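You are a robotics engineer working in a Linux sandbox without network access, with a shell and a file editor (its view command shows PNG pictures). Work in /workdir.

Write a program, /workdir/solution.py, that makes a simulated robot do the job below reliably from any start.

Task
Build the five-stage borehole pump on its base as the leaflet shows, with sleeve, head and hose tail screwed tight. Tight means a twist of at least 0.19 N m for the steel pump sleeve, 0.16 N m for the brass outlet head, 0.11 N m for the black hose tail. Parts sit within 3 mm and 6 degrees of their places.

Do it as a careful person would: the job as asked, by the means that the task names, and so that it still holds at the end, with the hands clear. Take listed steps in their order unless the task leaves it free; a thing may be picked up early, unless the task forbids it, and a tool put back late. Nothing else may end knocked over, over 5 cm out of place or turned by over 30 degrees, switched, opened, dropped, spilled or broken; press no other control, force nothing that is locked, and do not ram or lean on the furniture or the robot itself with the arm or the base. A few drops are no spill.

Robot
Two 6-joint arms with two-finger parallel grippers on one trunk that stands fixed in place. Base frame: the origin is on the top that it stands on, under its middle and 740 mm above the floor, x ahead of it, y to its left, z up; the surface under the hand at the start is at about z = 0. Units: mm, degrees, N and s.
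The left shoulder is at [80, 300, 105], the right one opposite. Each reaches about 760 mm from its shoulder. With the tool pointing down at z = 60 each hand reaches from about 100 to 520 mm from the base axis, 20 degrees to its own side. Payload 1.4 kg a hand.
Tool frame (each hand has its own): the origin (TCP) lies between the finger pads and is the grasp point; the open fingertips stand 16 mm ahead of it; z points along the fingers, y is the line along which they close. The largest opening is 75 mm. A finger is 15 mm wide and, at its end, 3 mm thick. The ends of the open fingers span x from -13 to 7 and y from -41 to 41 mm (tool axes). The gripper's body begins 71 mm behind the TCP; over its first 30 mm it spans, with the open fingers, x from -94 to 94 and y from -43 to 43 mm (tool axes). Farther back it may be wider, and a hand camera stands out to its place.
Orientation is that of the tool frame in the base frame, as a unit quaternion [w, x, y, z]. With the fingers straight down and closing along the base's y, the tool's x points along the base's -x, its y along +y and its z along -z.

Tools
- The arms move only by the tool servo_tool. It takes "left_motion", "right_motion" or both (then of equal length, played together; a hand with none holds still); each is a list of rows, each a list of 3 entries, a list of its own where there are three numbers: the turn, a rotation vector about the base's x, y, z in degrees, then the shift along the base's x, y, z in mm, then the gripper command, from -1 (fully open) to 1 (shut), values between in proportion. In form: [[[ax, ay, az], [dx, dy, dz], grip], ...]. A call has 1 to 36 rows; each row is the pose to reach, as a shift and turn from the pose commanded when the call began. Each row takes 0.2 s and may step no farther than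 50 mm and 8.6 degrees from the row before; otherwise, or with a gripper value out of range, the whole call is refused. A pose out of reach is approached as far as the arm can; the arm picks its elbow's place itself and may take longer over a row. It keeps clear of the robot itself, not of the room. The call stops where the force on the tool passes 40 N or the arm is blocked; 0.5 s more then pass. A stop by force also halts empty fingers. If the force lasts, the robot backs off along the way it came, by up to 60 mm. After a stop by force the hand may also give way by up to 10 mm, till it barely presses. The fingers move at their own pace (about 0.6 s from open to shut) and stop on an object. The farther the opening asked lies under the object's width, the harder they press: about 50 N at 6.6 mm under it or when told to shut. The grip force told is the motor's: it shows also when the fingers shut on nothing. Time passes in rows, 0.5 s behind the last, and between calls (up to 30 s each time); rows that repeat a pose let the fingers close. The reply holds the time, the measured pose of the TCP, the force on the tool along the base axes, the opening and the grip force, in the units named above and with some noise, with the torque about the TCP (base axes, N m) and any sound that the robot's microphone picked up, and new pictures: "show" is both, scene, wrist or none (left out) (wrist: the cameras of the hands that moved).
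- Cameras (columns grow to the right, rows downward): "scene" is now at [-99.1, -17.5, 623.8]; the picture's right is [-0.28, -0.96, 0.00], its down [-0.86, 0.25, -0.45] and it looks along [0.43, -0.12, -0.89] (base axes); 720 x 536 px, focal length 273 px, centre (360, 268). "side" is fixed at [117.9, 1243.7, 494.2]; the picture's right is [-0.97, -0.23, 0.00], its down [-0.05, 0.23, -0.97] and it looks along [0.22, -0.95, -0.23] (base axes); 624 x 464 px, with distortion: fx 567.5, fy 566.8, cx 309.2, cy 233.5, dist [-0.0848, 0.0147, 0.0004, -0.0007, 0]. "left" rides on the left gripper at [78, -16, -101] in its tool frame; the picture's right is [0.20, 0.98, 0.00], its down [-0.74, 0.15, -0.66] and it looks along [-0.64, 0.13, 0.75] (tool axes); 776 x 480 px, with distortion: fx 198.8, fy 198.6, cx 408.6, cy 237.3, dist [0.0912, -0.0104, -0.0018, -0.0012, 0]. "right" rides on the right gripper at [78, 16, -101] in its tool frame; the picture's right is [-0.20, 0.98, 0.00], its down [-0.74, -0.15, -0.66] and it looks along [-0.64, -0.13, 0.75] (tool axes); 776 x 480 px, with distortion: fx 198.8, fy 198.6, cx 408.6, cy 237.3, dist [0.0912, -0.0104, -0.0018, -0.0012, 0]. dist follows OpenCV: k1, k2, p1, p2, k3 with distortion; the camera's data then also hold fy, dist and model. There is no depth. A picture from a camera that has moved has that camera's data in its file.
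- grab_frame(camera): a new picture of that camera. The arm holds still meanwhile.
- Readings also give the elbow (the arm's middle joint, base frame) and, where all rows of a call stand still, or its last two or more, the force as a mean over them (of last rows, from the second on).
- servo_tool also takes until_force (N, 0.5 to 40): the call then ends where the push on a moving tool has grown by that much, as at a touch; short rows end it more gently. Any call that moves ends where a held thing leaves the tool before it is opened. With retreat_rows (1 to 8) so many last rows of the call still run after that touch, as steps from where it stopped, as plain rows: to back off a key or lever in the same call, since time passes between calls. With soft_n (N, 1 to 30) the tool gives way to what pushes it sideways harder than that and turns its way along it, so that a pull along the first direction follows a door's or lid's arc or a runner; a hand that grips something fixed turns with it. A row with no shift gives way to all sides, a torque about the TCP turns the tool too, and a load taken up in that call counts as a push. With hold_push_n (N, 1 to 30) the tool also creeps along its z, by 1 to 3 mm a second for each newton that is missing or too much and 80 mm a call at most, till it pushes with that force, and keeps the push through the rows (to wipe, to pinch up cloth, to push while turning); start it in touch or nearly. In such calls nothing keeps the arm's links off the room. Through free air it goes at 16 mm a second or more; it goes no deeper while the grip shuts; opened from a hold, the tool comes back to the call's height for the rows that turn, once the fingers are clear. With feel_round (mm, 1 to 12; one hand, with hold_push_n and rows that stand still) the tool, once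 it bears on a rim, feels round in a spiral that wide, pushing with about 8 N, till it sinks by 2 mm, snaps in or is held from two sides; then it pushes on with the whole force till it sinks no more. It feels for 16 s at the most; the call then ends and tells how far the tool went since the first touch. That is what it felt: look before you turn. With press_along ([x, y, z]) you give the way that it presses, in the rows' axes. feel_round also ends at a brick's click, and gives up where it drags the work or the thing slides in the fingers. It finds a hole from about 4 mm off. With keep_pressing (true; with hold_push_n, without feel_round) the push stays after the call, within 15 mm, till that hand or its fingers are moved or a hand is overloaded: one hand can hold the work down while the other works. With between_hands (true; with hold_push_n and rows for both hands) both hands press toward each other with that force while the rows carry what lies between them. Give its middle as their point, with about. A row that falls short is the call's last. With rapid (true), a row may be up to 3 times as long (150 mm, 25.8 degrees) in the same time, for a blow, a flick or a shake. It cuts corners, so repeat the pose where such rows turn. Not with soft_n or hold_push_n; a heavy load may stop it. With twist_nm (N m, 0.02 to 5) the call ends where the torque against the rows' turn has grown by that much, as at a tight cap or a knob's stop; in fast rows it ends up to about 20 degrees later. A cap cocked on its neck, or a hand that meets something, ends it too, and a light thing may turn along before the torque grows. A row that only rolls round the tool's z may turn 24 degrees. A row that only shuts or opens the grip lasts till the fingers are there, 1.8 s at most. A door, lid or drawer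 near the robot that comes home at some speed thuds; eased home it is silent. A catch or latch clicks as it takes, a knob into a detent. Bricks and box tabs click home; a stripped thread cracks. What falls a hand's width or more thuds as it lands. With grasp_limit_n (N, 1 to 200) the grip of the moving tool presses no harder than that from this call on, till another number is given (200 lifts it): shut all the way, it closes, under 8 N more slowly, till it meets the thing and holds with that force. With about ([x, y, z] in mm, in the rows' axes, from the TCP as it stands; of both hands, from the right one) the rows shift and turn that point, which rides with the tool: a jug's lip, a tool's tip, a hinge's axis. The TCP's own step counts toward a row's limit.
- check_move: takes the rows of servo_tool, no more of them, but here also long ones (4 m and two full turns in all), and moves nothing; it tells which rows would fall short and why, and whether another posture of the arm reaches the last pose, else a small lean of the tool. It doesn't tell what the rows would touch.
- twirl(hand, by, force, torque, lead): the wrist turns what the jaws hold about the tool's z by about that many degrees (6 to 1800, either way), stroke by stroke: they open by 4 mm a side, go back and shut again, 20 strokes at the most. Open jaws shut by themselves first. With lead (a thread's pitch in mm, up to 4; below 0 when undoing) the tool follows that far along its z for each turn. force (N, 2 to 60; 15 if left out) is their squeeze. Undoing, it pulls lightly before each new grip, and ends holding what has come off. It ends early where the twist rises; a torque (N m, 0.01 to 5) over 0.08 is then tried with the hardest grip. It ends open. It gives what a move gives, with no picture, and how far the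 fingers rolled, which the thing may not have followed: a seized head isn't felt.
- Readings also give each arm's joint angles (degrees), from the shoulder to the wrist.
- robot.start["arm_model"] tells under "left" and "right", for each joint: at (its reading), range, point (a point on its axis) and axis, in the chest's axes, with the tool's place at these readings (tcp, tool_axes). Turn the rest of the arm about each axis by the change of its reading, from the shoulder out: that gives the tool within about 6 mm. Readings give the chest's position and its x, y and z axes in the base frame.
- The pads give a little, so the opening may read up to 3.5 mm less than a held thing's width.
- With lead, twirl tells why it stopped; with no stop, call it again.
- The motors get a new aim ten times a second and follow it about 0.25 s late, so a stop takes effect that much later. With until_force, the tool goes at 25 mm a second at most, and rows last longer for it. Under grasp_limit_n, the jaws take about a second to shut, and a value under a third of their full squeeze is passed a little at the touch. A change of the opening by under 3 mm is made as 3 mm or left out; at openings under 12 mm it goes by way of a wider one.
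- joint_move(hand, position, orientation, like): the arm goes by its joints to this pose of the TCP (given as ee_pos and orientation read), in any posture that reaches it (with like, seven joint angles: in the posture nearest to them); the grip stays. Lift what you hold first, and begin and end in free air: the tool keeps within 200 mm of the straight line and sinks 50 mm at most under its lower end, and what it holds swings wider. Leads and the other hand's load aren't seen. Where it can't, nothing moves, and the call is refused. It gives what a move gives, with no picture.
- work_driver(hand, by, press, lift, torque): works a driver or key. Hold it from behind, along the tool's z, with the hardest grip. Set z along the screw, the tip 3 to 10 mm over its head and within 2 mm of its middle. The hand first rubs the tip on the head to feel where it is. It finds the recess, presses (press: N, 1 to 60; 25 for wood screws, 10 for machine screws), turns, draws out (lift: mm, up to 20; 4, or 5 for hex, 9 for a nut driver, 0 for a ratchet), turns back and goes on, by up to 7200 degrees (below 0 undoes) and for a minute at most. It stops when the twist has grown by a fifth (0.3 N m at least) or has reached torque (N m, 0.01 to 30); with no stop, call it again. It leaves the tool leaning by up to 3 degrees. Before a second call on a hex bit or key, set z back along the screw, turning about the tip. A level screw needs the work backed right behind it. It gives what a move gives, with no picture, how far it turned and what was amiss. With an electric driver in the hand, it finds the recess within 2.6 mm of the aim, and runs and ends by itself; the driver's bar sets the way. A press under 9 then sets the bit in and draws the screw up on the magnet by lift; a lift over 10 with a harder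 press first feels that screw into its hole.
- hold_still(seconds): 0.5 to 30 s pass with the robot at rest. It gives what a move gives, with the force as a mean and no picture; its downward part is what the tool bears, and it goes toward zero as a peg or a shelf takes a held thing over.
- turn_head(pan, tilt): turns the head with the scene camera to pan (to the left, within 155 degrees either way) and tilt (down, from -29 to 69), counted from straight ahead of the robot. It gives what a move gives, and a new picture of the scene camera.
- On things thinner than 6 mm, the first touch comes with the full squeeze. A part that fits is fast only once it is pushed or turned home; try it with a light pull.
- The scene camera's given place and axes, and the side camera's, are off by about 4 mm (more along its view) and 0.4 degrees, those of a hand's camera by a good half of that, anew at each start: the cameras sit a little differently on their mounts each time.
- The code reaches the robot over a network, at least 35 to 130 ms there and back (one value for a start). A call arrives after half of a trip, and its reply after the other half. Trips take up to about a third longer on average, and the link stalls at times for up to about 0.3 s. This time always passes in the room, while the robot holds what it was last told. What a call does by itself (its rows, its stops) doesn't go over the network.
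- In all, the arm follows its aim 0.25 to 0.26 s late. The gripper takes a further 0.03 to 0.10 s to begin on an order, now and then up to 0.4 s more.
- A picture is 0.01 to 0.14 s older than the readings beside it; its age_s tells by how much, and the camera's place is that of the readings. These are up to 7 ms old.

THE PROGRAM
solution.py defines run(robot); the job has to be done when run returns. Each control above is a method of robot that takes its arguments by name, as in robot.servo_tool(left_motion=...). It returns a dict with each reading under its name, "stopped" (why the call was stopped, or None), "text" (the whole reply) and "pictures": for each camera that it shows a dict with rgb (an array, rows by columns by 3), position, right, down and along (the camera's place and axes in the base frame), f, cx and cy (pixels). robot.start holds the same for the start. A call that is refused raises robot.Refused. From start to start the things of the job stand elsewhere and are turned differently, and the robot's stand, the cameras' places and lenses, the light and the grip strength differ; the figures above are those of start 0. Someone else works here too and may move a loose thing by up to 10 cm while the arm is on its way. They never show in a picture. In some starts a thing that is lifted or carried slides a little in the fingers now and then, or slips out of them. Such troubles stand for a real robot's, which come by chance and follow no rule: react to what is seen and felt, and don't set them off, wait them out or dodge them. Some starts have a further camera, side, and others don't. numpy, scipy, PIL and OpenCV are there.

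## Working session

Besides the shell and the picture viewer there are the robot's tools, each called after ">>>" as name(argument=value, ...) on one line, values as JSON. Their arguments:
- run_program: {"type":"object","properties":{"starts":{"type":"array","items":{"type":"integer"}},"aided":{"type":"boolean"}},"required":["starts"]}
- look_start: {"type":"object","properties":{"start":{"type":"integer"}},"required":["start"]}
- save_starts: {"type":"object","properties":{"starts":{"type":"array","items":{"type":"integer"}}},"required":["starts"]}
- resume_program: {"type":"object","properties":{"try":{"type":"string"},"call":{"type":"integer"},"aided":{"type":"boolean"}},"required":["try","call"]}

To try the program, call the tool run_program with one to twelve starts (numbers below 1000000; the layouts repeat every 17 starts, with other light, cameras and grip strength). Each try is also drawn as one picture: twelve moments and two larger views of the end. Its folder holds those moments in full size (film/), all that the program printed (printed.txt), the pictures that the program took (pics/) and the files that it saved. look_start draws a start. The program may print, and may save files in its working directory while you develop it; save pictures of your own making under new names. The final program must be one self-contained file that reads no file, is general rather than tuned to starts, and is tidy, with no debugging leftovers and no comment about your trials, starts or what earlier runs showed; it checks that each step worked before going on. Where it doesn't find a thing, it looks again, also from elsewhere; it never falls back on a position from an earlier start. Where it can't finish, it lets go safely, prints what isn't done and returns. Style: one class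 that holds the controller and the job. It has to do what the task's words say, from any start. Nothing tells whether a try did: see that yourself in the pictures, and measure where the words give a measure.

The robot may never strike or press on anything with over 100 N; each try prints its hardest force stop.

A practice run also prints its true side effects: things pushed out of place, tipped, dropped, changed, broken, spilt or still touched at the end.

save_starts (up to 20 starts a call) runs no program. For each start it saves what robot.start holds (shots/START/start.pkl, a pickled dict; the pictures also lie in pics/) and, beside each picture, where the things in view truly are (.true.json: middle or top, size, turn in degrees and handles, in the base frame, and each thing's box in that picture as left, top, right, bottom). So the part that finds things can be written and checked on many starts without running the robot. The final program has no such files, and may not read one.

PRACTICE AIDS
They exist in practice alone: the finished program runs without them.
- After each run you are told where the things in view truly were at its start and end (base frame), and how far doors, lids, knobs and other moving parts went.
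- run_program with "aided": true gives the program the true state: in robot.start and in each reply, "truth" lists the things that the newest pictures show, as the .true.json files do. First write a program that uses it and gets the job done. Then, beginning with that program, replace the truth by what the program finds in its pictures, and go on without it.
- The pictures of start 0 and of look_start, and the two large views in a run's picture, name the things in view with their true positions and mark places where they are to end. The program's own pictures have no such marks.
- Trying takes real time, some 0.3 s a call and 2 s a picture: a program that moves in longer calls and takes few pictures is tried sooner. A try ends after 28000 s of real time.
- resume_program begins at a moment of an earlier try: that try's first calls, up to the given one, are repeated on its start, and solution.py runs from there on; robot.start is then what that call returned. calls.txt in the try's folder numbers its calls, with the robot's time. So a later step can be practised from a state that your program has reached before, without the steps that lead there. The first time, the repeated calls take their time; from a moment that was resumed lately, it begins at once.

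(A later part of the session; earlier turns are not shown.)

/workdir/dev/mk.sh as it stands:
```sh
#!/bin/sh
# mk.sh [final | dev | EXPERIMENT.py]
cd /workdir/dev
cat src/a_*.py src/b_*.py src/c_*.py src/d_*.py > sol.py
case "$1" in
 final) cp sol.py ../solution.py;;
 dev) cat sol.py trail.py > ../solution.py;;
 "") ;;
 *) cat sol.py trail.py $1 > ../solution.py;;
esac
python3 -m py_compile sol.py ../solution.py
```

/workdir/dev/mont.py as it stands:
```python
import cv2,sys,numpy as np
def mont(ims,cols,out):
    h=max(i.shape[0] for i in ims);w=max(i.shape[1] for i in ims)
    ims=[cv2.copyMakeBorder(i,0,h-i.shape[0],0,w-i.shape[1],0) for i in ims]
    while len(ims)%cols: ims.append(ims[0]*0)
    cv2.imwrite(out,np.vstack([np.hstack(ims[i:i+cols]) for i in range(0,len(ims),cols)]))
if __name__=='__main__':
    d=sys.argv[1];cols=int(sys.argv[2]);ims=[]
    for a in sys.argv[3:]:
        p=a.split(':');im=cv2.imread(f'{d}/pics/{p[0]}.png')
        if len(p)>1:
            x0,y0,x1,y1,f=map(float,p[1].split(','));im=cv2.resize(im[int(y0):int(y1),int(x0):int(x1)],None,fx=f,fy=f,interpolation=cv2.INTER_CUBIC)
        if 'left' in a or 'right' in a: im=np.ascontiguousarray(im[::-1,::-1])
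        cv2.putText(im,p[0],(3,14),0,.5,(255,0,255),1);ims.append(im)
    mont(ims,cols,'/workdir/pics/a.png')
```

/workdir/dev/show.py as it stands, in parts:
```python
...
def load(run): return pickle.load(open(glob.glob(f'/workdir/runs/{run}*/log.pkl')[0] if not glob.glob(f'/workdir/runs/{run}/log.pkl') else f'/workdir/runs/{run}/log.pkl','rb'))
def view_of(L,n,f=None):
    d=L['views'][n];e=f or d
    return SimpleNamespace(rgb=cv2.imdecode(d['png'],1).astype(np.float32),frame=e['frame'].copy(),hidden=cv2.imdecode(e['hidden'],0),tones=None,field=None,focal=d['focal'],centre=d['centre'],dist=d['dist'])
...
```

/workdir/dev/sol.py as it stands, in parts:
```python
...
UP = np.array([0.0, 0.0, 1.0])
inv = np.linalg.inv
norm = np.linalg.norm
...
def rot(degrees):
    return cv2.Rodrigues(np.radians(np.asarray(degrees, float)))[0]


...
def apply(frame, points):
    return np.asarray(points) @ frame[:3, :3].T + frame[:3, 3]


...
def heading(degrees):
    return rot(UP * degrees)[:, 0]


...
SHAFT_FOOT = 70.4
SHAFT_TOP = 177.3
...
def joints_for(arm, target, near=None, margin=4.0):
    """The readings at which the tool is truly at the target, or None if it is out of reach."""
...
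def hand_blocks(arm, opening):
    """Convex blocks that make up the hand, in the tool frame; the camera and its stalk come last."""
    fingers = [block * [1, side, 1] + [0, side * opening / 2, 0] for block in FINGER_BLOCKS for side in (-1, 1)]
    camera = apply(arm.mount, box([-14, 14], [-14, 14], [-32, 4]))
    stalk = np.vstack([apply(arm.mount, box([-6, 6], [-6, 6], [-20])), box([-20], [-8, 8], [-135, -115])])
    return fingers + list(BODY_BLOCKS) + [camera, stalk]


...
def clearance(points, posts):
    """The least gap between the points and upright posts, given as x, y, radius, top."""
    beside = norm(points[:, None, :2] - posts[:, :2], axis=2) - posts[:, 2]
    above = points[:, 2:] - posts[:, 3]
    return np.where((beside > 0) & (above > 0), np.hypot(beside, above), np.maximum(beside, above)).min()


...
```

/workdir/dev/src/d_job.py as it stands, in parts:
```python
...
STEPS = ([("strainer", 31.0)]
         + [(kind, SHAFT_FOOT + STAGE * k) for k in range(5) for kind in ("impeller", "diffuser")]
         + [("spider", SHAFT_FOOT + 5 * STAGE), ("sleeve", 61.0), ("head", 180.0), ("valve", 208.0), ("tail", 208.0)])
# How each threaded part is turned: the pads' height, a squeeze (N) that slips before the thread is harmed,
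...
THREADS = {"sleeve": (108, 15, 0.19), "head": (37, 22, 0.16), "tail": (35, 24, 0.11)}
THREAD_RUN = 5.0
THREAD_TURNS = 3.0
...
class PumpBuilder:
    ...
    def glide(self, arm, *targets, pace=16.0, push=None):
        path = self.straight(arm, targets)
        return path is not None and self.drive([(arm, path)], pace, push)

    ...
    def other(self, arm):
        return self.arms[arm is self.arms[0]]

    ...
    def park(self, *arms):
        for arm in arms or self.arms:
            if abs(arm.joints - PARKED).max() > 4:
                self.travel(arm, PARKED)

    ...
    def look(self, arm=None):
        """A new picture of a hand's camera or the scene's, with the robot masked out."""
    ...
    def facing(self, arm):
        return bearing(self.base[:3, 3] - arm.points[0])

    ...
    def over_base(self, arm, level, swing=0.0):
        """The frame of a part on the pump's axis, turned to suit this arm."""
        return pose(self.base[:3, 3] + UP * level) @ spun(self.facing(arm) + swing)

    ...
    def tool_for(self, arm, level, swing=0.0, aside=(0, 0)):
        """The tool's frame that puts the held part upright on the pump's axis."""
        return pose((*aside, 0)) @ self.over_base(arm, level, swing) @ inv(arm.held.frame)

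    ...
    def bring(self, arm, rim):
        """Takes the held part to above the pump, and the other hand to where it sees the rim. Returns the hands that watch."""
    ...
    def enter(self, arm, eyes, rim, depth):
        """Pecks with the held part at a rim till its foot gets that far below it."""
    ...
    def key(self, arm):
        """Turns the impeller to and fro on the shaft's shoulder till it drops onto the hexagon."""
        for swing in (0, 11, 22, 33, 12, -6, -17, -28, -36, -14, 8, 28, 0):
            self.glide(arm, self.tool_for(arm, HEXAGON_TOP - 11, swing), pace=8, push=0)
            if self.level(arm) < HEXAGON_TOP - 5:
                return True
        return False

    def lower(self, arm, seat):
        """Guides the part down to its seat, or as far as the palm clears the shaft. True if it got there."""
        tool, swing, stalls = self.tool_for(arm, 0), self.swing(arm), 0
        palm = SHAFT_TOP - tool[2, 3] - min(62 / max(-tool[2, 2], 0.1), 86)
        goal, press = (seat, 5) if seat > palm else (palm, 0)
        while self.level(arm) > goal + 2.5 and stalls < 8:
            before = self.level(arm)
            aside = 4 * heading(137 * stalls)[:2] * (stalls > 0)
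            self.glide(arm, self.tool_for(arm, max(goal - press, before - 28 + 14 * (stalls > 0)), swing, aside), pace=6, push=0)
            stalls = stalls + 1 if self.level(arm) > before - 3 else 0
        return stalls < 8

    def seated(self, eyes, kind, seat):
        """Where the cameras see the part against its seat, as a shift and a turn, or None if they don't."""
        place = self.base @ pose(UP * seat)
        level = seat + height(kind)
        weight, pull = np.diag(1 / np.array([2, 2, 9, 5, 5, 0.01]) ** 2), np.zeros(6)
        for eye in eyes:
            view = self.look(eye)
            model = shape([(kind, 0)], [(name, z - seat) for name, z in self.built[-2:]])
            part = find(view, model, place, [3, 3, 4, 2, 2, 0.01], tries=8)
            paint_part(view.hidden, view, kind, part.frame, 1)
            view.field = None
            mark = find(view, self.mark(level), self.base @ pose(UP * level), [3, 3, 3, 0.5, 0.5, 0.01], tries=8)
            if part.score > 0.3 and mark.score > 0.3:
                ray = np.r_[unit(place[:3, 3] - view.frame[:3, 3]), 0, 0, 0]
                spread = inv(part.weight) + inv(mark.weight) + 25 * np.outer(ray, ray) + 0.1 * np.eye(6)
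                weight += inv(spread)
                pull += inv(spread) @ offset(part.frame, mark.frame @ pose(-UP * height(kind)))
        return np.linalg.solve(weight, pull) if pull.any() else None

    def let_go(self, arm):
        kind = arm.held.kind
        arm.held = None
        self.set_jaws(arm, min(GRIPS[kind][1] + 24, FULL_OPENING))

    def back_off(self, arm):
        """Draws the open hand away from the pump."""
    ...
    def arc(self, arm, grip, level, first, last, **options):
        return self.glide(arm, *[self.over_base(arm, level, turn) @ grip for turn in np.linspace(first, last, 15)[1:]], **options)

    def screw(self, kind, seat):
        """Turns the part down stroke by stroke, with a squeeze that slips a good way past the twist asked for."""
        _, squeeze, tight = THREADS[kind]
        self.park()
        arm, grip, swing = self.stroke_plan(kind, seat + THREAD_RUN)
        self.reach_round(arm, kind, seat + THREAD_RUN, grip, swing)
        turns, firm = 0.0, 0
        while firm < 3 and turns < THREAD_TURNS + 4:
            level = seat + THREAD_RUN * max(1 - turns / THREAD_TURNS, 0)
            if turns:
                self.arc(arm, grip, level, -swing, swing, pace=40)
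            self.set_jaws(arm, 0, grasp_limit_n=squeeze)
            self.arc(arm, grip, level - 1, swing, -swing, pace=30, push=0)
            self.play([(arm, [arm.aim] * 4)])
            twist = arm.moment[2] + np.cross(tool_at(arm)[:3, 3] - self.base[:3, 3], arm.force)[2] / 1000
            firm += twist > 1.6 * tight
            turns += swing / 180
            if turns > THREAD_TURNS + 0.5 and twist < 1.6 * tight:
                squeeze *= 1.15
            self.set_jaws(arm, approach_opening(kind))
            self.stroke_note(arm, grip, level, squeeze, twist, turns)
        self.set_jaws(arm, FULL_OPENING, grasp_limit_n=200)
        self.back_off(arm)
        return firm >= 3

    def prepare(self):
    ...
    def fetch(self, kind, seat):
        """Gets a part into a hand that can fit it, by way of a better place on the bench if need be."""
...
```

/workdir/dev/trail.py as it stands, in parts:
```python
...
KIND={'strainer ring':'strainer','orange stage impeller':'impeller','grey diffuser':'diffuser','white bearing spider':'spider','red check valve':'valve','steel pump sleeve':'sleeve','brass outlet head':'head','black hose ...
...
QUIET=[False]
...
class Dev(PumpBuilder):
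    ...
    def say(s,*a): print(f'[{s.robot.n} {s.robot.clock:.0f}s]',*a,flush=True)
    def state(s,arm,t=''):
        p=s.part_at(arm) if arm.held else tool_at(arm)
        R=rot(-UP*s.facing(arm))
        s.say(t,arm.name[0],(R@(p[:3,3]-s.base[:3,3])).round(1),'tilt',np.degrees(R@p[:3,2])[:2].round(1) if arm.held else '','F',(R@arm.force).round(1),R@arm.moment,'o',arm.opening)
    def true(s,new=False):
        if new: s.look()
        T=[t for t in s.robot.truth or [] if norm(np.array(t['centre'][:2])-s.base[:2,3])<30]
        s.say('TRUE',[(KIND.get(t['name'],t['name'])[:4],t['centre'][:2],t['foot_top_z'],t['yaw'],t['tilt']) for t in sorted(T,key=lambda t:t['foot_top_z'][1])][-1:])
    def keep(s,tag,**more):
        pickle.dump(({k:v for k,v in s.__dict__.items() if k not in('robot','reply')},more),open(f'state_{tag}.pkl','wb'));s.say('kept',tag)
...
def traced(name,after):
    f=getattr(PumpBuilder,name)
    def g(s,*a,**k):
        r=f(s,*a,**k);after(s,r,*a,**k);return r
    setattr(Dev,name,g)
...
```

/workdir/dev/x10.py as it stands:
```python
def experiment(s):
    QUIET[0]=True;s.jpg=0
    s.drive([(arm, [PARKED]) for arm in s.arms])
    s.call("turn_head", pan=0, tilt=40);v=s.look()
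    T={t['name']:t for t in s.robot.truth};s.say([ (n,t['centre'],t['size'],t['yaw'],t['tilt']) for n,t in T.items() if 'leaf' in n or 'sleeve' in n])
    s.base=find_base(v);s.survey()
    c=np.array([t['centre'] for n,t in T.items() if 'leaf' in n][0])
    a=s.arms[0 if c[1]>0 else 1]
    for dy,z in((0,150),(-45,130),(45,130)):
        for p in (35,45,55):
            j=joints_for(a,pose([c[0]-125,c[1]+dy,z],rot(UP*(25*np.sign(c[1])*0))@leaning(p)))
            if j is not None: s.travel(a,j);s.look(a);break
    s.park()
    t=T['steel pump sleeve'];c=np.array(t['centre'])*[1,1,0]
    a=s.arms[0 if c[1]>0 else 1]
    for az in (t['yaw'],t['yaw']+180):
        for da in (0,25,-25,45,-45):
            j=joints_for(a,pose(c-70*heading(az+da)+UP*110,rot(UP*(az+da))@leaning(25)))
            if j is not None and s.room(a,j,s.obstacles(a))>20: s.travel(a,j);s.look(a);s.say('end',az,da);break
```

>>> run_program(starts=[10], aided=true)

```text
start 10: the program ran to its end; ended at 5 s after 4 calls; force stops 0; side effects: none; picture: runs/020_start10/film.png
truly, at the start (base frame, mm): strainer ring middle [432.0, 223.0, 15.0], turned 180.0 degrees; orange stage impeller middle [194.0, -96.0, 9.0], turned -2.0 degrees; grey diffuser middle [375.0, -97.0, 10.0], turned 55.0 degrees; orange stage impeller middle [345.0, 168.0, 9.0], turned 151.0 degrees; grey diffuser middle [502.0, -70.0, 10.0], turned -82.0 degrees; orange stage impeller middle [291.0, 71.0, 9.0], turned -180.0 degrees; grey diffuser middle [468.0, 46.0, 10.0], turned 12.0 degrees; orange stage impeller middle [186.0, 212.0, 9.0], turned -156.0 degrees; grey diffuser middle [475.0, 130.0, 10.0], turned -27.0 degrees; orange stage impeller middle [269.0, 282.0, 9.0], turned -29.0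 degrees; grey diffuser middle [308.0, -234.0, 10.0], turned 123.0 degrees; white bearing spider middle [408.0, 489.0, 6.0], turned -94.0 degrees; red check valve middle [626.0, -147.0, 13.0], turned -6.0 degrees; steel pump sleeve middle [582.0, 451.0, 30.0], turned -86.0 degrees; brass outlet head middle [556.0, -321.0, 19.0], turned -81.0 degrees; black hose tail middle [438.0, -273.0, 23.0], turned 122.0 degrees
truly, at the end (base frame, mm): strainer ring middle [432.0, 223.0, 15.0], turned 180.0 degrees; orange stage impeller middle [194.0, -96.0, 9.0], turned -2.0 degrees; grey diffuser middle [375.0, -97.0, 10.0], turned 55.0 degrees; orange stage impeller middle [345.0, 168.0, 9.0], turned 151.0 degrees; grey diffuser middle [502.0, -70.0, 10.0], turned -82.0 degrees; orange stage impeller middle [291.0, 71.0, 9.0], turned -180.0 degrees; grey diffuser middle [468.0, 46.0, 10.0], turned 12.0 degrees; orange stage impeller middle [186.0, 212.0, 9.0], turned -156.0 degrees; grey diffuser middle [475.0, 130.0, 10.0], turned -27.0 degrees; orange stage impeller middle [269.0, 282.0, 9.0], turned -29.0 degrees; grey diffuser middle [308.0, -234.0, 10.0], turned 123.0 degrees; white bearing spider middle [408.0, 489.0, 6.0], turned -94.0 degrees; red check valve middle [626.0, -147.0, 13.0], turned -6.0 degrees; steel pump sleeve middle [582.0, 451.0, 30.0], turned -86.0 degrees; brass outlet head middle [556.0, -321.0, 19.0], turned -81.0 degrees; black hose tail middle [438.0, -273.0, 23.0], turned 122.0 degrees
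```

```bash
cd /workdir/dev; tail -4 ../runs/020_start10/out.txt | cut -c1-200; python3 - <<'E'
t=open('x10.py').read()
t=t.replace("c=np.array([t['centre'] for n,t in T.items() if 'leaf' in n][0])","c=np.array([665.,123,133])")
t=t.replace("((0,150),(-45,130),(45,130))","((0,190),(0,120),(-80,110),(80,110))").replace("c[0]-125","c[0]-105").replace("rot(UP*(25*np.sign(c[1])*0))","rot(UP*-8)").replace("(35,45,55)","(40,50,60)")
open('x10.py','w').write(t)
E
./mk.sh x10.py
```

```text
               ~~~~~~~~~~~~~~~~~~~~~~~~~~~~~~~~~~~~~~~~~~~~~~~~~^^^
IndexError: list index out of range

real 7 cpu 4
```

>>> run_program(starts=[10], aided=true)

```text
start 10: the program ran to its end; ended at 24 s after 13 calls; force stops 0; side effects: none; picture: runs/021_start10/film.png
truly, at the start (base frame, mm): strainer ring middle [432.0, 223.0, 15.0], turned 180.0 degrees; orange stage impeller middle [194.0, -96.0, 9.0], turned -2.0 degrees; grey diffuser middle [375.0, -97.0, 10.0], turned 55.0 degrees; orange stage impeller middle [345.0, 168.0, 9.0], turned 151.0 degrees; grey diffuser middle [502.0, -70.0, 10.0], turned -82.0 degrees; orange stage impeller middle [291.0, 71.0, 9.0], turned -180.0 degrees; grey diffuser middle [468.0, 46.0, 10.0], turned 12.0 degrees; orange stage impeller middle [186.0, 212.0, 9.0], turned -156.0 degrees; grey diffuser middle [475.0, 130.0, 10.0], turned -27.0 degrees; orange stage impeller middle [269.0, 282.0, 9.0], turned -29.0 degrees; grey diffuser middle [308.0, -234.0, 10.0], turned 123.0 degrees; white bearing spider middle [408.0, 489.0, 6.0], turned -94.0 degrees; red check valve middle [626.0, -147.0, 13.0], turned -6.0 degrees; steel pump sleeve middle [582.0, 451.0, 30.0], turned -86.0 degrees; brass outlet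 head middle [556.0, -321.0, 19.0], turned -81.0 degrees; black hose tail middle [438.0, -273.0, 23.0], turned 122.0 degrees
truly, at the end (base frame, mm): strainer ring middle [432.0, 223.0, 15.0], turned 180.0 degrees; orange stage impeller middle [194.0, -96.0, 9.0], turned -2.0 degrees; grey diffuser middle [375.0, -97.0, 10.0], turned 55.0 degrees; orange stage impeller middle [345.0, 168.0, 9.0], turned 151.0 degrees; grey diffuser middle [502.0, -70.0, 10.0], turned -82.0 degrees; orange stage impeller middle [291.0, 71.0, 9.0], turned -180.0 degrees; grey diffuser middle [468.0, 46.0, 10.0], turned 12.0 degrees; orange stage impeller middle [186.0, 212.0, 9.0], turned -156.0 degrees; grey diffuser middle [475.0, 130.0, 10.0], turned -27.0 degrees; orange stage impeller middle [269.0, 282.0, 9.0], turned -29.0 degrees; grey diffuser middle [308.0, -234.0, 10.0], turned 123.0 degrees; white bearing spider middle [408.0, 489.0, 6.0], turned -94.0 degrees; red check valve middle [626.0, -147.0, 13.0], turned -6.0 degrees; steel pump sleeve middle [582.0, 451.0, 30.0], turned -86.0 degrees; brass outlet head middle [556.0, -321.0, 19.0], turned -81.0 degrees; black hose tail middle [438.0, -273.0, 23.0], turned 122.0 degrees
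```

```bash
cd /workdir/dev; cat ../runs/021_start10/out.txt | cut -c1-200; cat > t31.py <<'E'
from show import *
L=load('021_start10');print(len(L['views']))
ims=[]
for n in range(2,len(L['views'])):
    v=view_of(L,n);im=v.rgb[::-1,::-1,::-1].astype(np.uint8);ims.append(im)
mont(ims,2,'/workdir/pics/a.png')
E
python3 t31.py
```

```text
[3 5s] [('steel pump sleeve', [582.0, 451.0, 30.0], [60.0, 60.0, 127.0], -86.0, 90)]
real 20 cpu 4
6
```

View /workdir/pics/a.png

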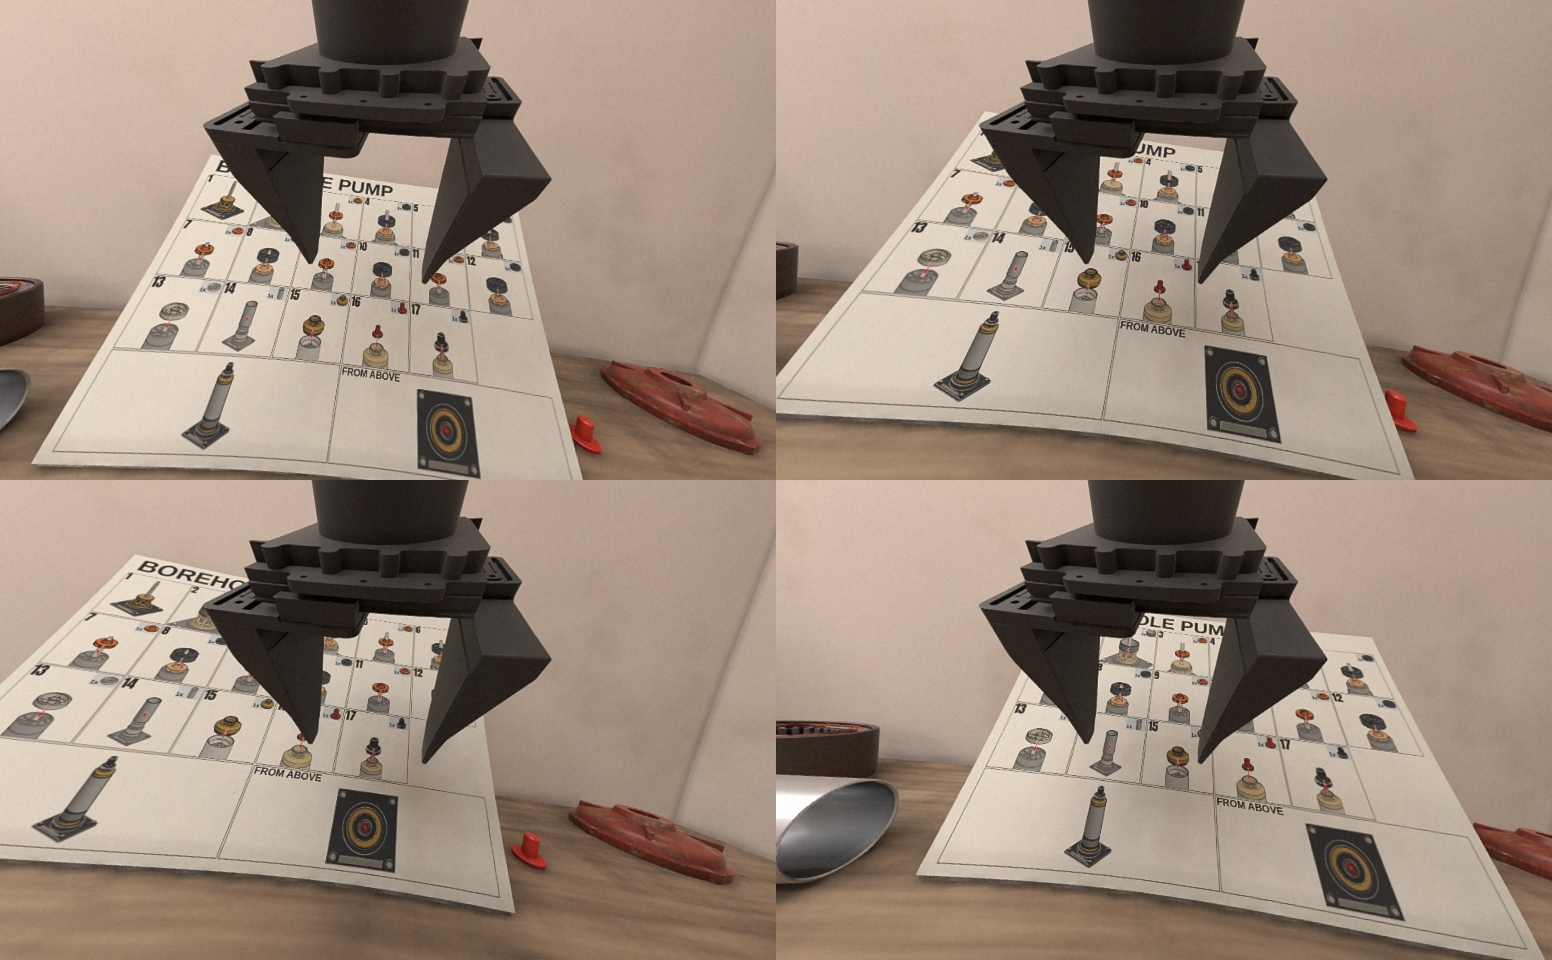

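```bash
cd /workdir/dev; python3 - <<'E'
p='src/d_job.py';t=open(p).read()
def rep(a,b):
    global t
    assert t.count(a)==1,(t.count(a),a)
    t=t.replace(a,b)
rep('''("sleeve", 61.0), ("head", 180.0), ("valve", 208.0), ("tail", 208.0)])''','''("sleeve", 60.5), ("head", 179.5), ("valve", 206.5), ("tail", 206.5)])''')
a=t.index('    def lower(self');b=t.index('    def seated(self')
t=t[:a]+'''    def lowest(self, arm, seat):
        """How low the hand can take the part, with its palm clear of the shaft and its camera of the bench."""
        tool, obstacles = self.tool_for(arm, 0), self.obstacles(arm)
        level = max(seat, SHAFT_TOP - tool[2, 3] - min(62 / max(-tool[2, 2], 0.1), 86))
        if arm.held.kind != "sleeve":
            return level
        for level in np.arange(seat, seat + 60, 5):
            tool = self.tool_for(arm, level)
            if joints_for(arm, tool) is not None and clearance(apply(tool, hand_blocks(arm, 60)[-2]), obstacles[0]) > 10:
                break
        return level

    def lower(self, arm, seat, press=5):
        """Guides the part down to its seat, or as far as the hand can. True if it got there."""
        goal, swing, stalls = self.lowest(arm, seat), self.swing(arm), 0
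        press *= goal == seat
        while self.level(arm) > goal + 2.5 and stalls < 6:
            before, aside = self.level(arm), -(1 + stalls / 3) * heading(self.facing(arm) + 40 * (stalls % 3 - 1) * (stalls > 0))[:2]
            if stalls:
                swing -= 8 * np.sign(swing)
                self.glide(arm, self.tool_for(arm, before + 4, swing, aside), pace=5, push=0)
            self.glide(arm, self.tool_for(arm, max(goal - press, before - 28 + 16 * (stalls > 0)), swing, aside), pace=6, push=0)
            stalls = stalls + 1 if self.level(arm) > before - 3 else 0
        return stalls < 6

    def start_thread(self, arm, level):
        """Turns the held part back and then on, under a light push, so that its thread takes."""
        for first, last in ((self.swing(arm), 30), (30, -30)):
            self.arc(arm, inv(arm.held.frame), level - 3, first, last, pace=25, push=0)

    def fit_part(self, arm, seat):
        """Puts the held part on the pump and lets go of it. Returns the hands that can see it there."""
        kind, top = arm.held.kind, self.top()
        rim = {"strainer": SHAFT_FOOT, "diffuser": seat + 8.3, "tail": seat + 11}.get(kind, top)
        rest = seat + THREAD_RUN * (kind in THREADS)
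        eyes = self.bring(arm, rim)
        if rim < top and not self.lower(arm, rim + 12, 0):
            raise RuntimeError("it doesn't go over the shaft")
        if not self.enter(arm, eyes, rim, min(5, (rim - rest) / 2.5)):
            raise RuntimeError("it doesn't find its way in")
        if kind == "impeller" and not self.key(arm):
            raise RuntimeError("it doesn't take the hexagon")
        if not self.lower(arm, rest):
            raise RuntimeError("it doesn't slide home")
        if kind in ("head", "tail"):
            self.start_thread(arm, rest)
        self.let_go(arm)
        self.back_off(arm)
        return eyes

'''+t[b:]
rep("for turn in np.linspace(first, last, 15)[1:]], **options)","for turn in turns], **options)")
rep('''        return self.glide(arm, *[self.over_base(arm, level, turn) @ grip''','''        turns = np.linspace(first, last, int(abs(last - first) / 6) + 2)[1:]
        return self.glide(arm, *[self.over_base(arm, level, turn) @ grip''')
rep("-swing, swing, pace=40)","-swing, swing, pace=50)")
rep("swing, -swing, pace=30, push=0)","swing, -swing, pace=50, push=0)")
rep("turns < THREAD_TURNS + 4:","turns < THREAD_TURNS + 2:")
open(p,'w').write(t)
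E
cat >> trail.py <<'E'
def _true(s,new=False,kind=None):
    if new: s.look()
    T=[t for t in s.robot.truth or [] if norm(np.array(t['centre'][:2])-s.base[:2,3])<30 and (kind is None or KIND.get(t['name'])==kind)]
    s.say('TRUE',[(KIND.get(t['name'],t['name'])[:4],t['centre'][:2],t['foot_top_z'],t['yaw'],t['tilt']) for t in sorted(T,key=lambda t:t['foot_top_z'][1])][-1:])
Dev.true=_true
def _st(s,arm,level):
    k=arm.held.kind;s.state(arm,'mouth');s.look(s.other(arm));s.true(0,k);PumpBuilder.start_thread(s,arm,level);s.state(arm,'started');s.look(s.other(arm));s.true(0,k)
Dev.start_thread=_st
traced('enter',lambda s,r,arm,eyes,rim,depth: s.state(arm,f'  enter {r} rim {rim:.1f}'))
traced('lower',lambda s,r,arm,seat,*a: s.state(arm,f'  lower {r} {seat:.1f}'))
E
cat > x11.py <<'E'
def experiment(s):
    QUIET[0]=True;s.prepare();s.keep('prep');s.say([(len(a.sights),a.offsets.round(1)) for a in s.arms])
    for n,(kind,seat) in enumerate(STEPS):
        rest=seat+THREAD_RUN*(kind in THREADS)
        for _ in range(3):
            try:
                a=s.fetch(kind,seat)
                if n>11: s.keep(f'{n}held',arm=a.name)
                eyes=s.fit_part(a,seat);s.say('seated',s.seated(eyes,kind,rest));s.true(0,kind)
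                break
            except RuntimeError as e:
                s.say('TROUBLE',e)
                if any(a.held for a in s.arms): s.true(1,kind);s.keep('stop',arm=a.name);return
        else: return
        s.built.append((kind,rest));s.keep(str(n))
        if kind in THREADS:
            s.watch=kind!='sleeve';r=s.screw(kind,seat);s.built[-1]=(kind,seat);s.say('screwed',r);s.keep(f'{n}s')
            if not r: return
    s.park();s.true(1)
E
./mk.sh x11.py
```

```text
(no output)
```

>>> run_program(starts=[4,0,3,15], aided=true)

```text
start 4: the program ran to its end; ended at 1388 s after 701 calls; force stops 0; side effects: none; picture: runs/022_start4/film.png
truly, at the start (base frame, mm): strainer ring middle [409.0, 316.0, 15.0], turned -162.0 degrees; orange stage impeller middle [578.0, 189.0, 9.0], turned -116.0 degrees; grey diffuser middle [217.0, -202.0, 10.0], turned 84.0 degrees; orange stage impeller middle [180.0, 165.0, 9.0], turned 54.0 degrees; grey diffuser middle [273.0, -349.0, 10.0], turned 25.0 degrees; orange stage impeller middle [296.0, 116.0, 9.0], turned 118.0 degrees; grey diffuser middle [414.0, -220.0, 10.0], turned 155.0 degrees; orange stage impeller middle [374.0, 198.0, 9.0], turned -33.0 degrees; grey diffuser middle [473.0, -93.0, 10.0], turned 120.0 degrees; orange stage impeller middle [407.0, 126.0, 9.0], turned 164.0 degrees; grey diffuser middle [408.0, -475.0, 10.0], turned 143.0 degrees; white bearing spider middle [285.0, -21.0, 6.0], turned -96.0 degrees; red check valve middle [162.0, -434.0, 13.0], turned 41.0 degrees; steel pump sleeve middle [398.0, 28.0, 64.0], turned -76.0 degrees; brass outlet head middle [444.0, -318.0, 19.0], turned 27.0 degrees; black hose tail middle [497.0, -464.0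, 23.0], turned -48.0 degrees
truly, at the end (base frame, mm): strainer ring middle [370.0, -121.0, 47.0], turned 84.0 degrees; orange stage impeller middle [370.0, -120.0, 157.0], turned -152.0 degrees; grey diffuser middle [370.0, -119.0, 138.0], turned 100.0 degrees; orange stage impeller middle [370.0, -120.0, 100.0], turned 30.0 degrees; orange stage impeller middle [370.0, -120.0, 81.0], turned 90.0 degrees; grey diffuser middle [369.0, -120.0, 81.0], turned 107.0 degrees; orange stage impeller middle [370.0, -120.0, 119.0], turned -31.0 degrees; grey diffuser middle [370.0, -120.0, 119.0], turned 158.0 degrees; orange stage impeller middle [370.0, -120.0, 138.0], turned 151.0 degrees; grey diffuser middle [369.0, -120.0, 100.0], turned -157.0 degrees; white bearing spider middle [370.0, -120.0, 173.0], turned -97.0 degrees; red check valve middle [162.0, -434.0, 13.0], turned 41.0 degrees; steel pump sleeve middle [370.0, -120.0, 126.0], turned -91.0 degrees; brass outlet head middle [370.0, -120.0, 201.0], turned 56.0 degrees; black hose tail middle [497.0, -464.0, 23.0], turned -48.0 degrees; borehole pump leaflet middle [648.0, -102.0, 133.0], turned -87.0 degrees

start 0: the program ran to its end; ended at 1368 s after 722 calls; force stops 0; side effects: none; picture: runs/022_start0/film.png
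truly, at the start (base frame, mm): strainer ring middle [620.0, 354.0, 15.0], turned -159.0 degrees; orange stage impeller middle [477.0, -60.0, 9.0], turned 16.0 degrees; grey diffuser middle [241.0, -212.0, 10.0], turned -24.0 degrees; orange stage impeller middle [331.0, 183.0, 9.0], turned 170.0 degrees; grey diffuser middle [384.0, -138.0, 10.0], turned -103.0 degrees; orange stage impeller middle [370.0, 257.0, 9.0], turned 167.0 degrees; grey diffuser middle [352.0, -476.0, 10.0], turned 175.0 degrees; orange stage impeller middle [376.0, 111.0, 9.0], turned -81.0 degrees; grey diffuser middle [408.0, -392.0, 10.0], turned -75.0 degrees; orange stage impeller middle [299.0, 82.0, 9.0], turned -155.0 degrees; grey diffuser middle [466.0, -256.0, 10.0], turned 17.0 degrees; white bearing spider middle [515.0, 268.0, 6.0], turned -93.0 degrees; red check valve middle [322.0, -351.0, 13.0], turned -140.0 degrees; steel pump sleeve middle [240.0, -19.0, 30.0], turned -163.0 degrees; brass outlet head middle [466.0, 57.0, 19.0], turned -85.0 degrees; black hose tail middle [215.0, -310.0, 23.0], turned -154.0 degrees
truly, at the end (base frame, mm): strainer ring middle [370.0, -20.0, 47.0], turned 140.0 degrees; orange stage impeller middle [370.0, -20.0, 81.0], turned 30.0 degrees; grey diffuser middle [370.0, -19.0, 157.0], turned 38.0 degrees; orange stage impeller middle [370.0, -20.0, 100.0], turned 146.0 degrees; grey diffuser middle [370.0, -19.0, 138.0], turned -62.0 degrees; orange stage impeller middle [370.0, -20.0, 138.0], turned 150.0 degrees; grey diffuser middle [370.0, -20.0, 81.0], turned -113.0 degrees; orange stage impeller middle [370.0, -20.0, 157.0], turned -90.0 degrees; grey diffuser middle [370.0, -19.0, 100.0], turned -13.0 degrees; orange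 stage impeller middle [370.0, -20.0, 119.0], turned -150.0 degrees; grey diffuser middle [370.0, -19.0, 119.0], turned 59.0 degrees; white bearing spider middle [370.0, -20.0, 173.0], turned -140.0 degrees; red check valve middle [322.0, -351.0, 13.0], turned -140.0 degrees; steel pump sleeve middle [370.0, -20.0, 126.0], turned 134.0 degrees; brass outlet head middle [370.0, -20.0, 201.0], turned -124.0 degrees; black hose tail middle [215.0, -310.0, 23.0], turned -154.0 degrees

start 3: the program ran to its end; ended at 1039 s after 533 calls; force stops 0; side effects: none; picture: runs/022_start3/film.png
truly, at the start (base frame, mm): strainer ring middle [345.0, 435.0, 15.0], turned -51.0 degrees; orange stage impeller middle [180.0, 3.0, 9.0], turned 101.0 degrees; grey diffuser middle [480.0, -197.0, 10.0], turned 80.0 degrees; orange stage impeller middle [274.0, 155.0, 9.0], turned -3.0 degrees; grey diffuser middle [384.0, -242.0, 10.0], turned -163.0 degrees; orange stage impeller middle [515.0, 158.0, 9.0], turned 142.0 degrees; grey diffuser middle [223.0, -110.0, 10.0], turned -56.0 degrees; orange stage impeller middle [523.0, 239.0, 9.0], turned -172.0 degrees; grey diffuser middle [482.0, -464.0, 10.0], turned 4.0 degrees; orange stage impeller middle [490.0, 65.0, 9.0], turned 157.0 degrees; grey diffuser middle [510.0, -314.0, 10.0], turned -106.0 degrees; white bearing spider middle [620.0, 324.0, 6.0], turned 96.0 degrees; red check valve middle [347.0, -316.0, 13.0], turned -41.0 degrees; steel pump sleeve middle [323.0, 277.0, 30.0], turned -140.0 degrees; brass outlet head middle [479.0, -89.0, 19.0], turned 168.0 degrees; black hose tail middle [259.0, -405.0, 23.0], turned -79.0 degrees
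truly, at the end (base frame, mm): strainer ring middle [370.0, -20.0, 47.0], turned -127.0 degrees; orange stage impeller middle [370.0, -20.0, 100.0], turned 89.0 degrees; grey diffuser middle [370.0, -20.0, 81.0], turned 112.0 degrees; orange stage impeller middle [370.0, -20.0, 138.0], turned -30.0 degrees; grey diffuser middle [370.0, -19.0, 100.0], turned -130.0 degrees; orange stage impeller middle [370.0, -20.0, 119.0], turned 148.0 degrees; grey diffuser middle [370.0, -19.0, 119.0], turned -84.0 degrees; orange stage impeller middle [370.0, -20.0, 157.0], turned 150.0 degrees; grey diffuser middle [370.0, -19.0, 138.0], turned 67.0 degrees; orange stage impeller middle [370.0, -20.0, 81.0], turned 150.0 degrees; grey diffuser middle [369.0, -20.0, 157.0], turned -54.0 degrees; white bearing spider middle [370.0, -20.0, 173.0], turned 50.0 degrees; red check valve middle [347.0, -316.0, 13.0], turned -41.0 degrees; steel pump sleeve middle [370.0, -20.0, 126.0], turned 133.0 degrees; brass outlet head middle [479.0, -89.0, 19.0], turned 168.0 degrees; black hose tail middle [259.0, -405.0, 23.0], turned -79.0 degrees

start 15: the program ran to its end; ended at 775 s after 403 calls; force stops 0; side effects: bore diffuser1 is still touched; picture: runs/022_start15/film.png
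truly, at the start (base frame, mm): strainer ring middle [427.0, 145.0, 15.0], turned -122.0 degrees; orange stage impeller middle [267.0, -319.0, 9.0], turned -136.0 degrees; grey diffuser middle [244.0, -159.0, 10.0], turned 33.0 degrees; orange stage impeller middle [132.0, 35.0, 9.0], turned 91.0 degrees; grey diffuser middle [142.0, -442.0, 10.0], turned 149.0 degrees; orange stage impeller middle [617.0, 96.0, 9.0], turned -175.0 degrees; grey diffuser middle [485.0, -396.0, 10.0], turned -70.0 degrees; orange stage impeller middle [458.0, -282.0, 9.0], turned -3.0 degrees; grey diffuser middle [536.0, -574.0, 10.0], turned 166.0 degrees; orange stage impeller middle [282.0, 196.0, 9.0], turned 58.0 degrees; grey diffuser middle [422.0, -583.0, 10.0], turned -37.0 degrees; white bearing spider middle [319.0, 19.0, 6.0], turned -170.0 degrees; red check valve middle [412.0, -380.0, 13.0], turned 158.0 degrees; steel pump sleeve middle [456.0, -98.0, 30.0], turned -133.0 degrees; brass outlet head middle [342.0, -488.0, 19.0], turned -75.0 degrees; black hose tail middle [341.0, -304.0, 23.0], turned -75.0 degrees
truly, at the end (base frame, mm): strainer ring middle [370.0, -220.0, 47.0], turned -168.0 degrees; orange stage impeller middle [370.0, -220.0, 119.0], turned -92.0 degrees; grey diffuser middle [371.0, -220.0, 101.0], turned -24.0 degrees; orange stage impeller middle [370.0, -220.0, 100.0], turned 28.0 degrees; grey diffuser middle [141.0, -441.0, 52.0], turned 149.0 degrees; orange stage impeller middle [370.0, -220.0, 157.0], turned 91.0 degrees; grey diffuser middle [371.0, -221.0, 82.0], turned -56.0 degrees; orange stage impeller middle [370.0, -220.0, 81.0], turned -30.0 degrees; grey diffuser middle [371.0, -219.0, 139.0], turned 180.0 degrees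; orange stage impeller middle [370.0, -220.0, 138.0], turned 30.0 degrees; grey diffuser middle [371.0, -220.0, 120.0], turned -14.0 degrees; white bearing spider middle [319.0, 19.0, 6.0], turned -170.0 degrees; red check valve middle [412.0, -380.0, 13.0], turned 158.0 degrees; steel pump sleeve middle [456.0, -98.0, 30.0], turned -133.0 degrees; brass outlet head middle [342.0, -488.0, 19.0], turned -75.0 degrees; black hose tail middle [341.0, -304.0, 23.0], turned -75.0 degrees
```

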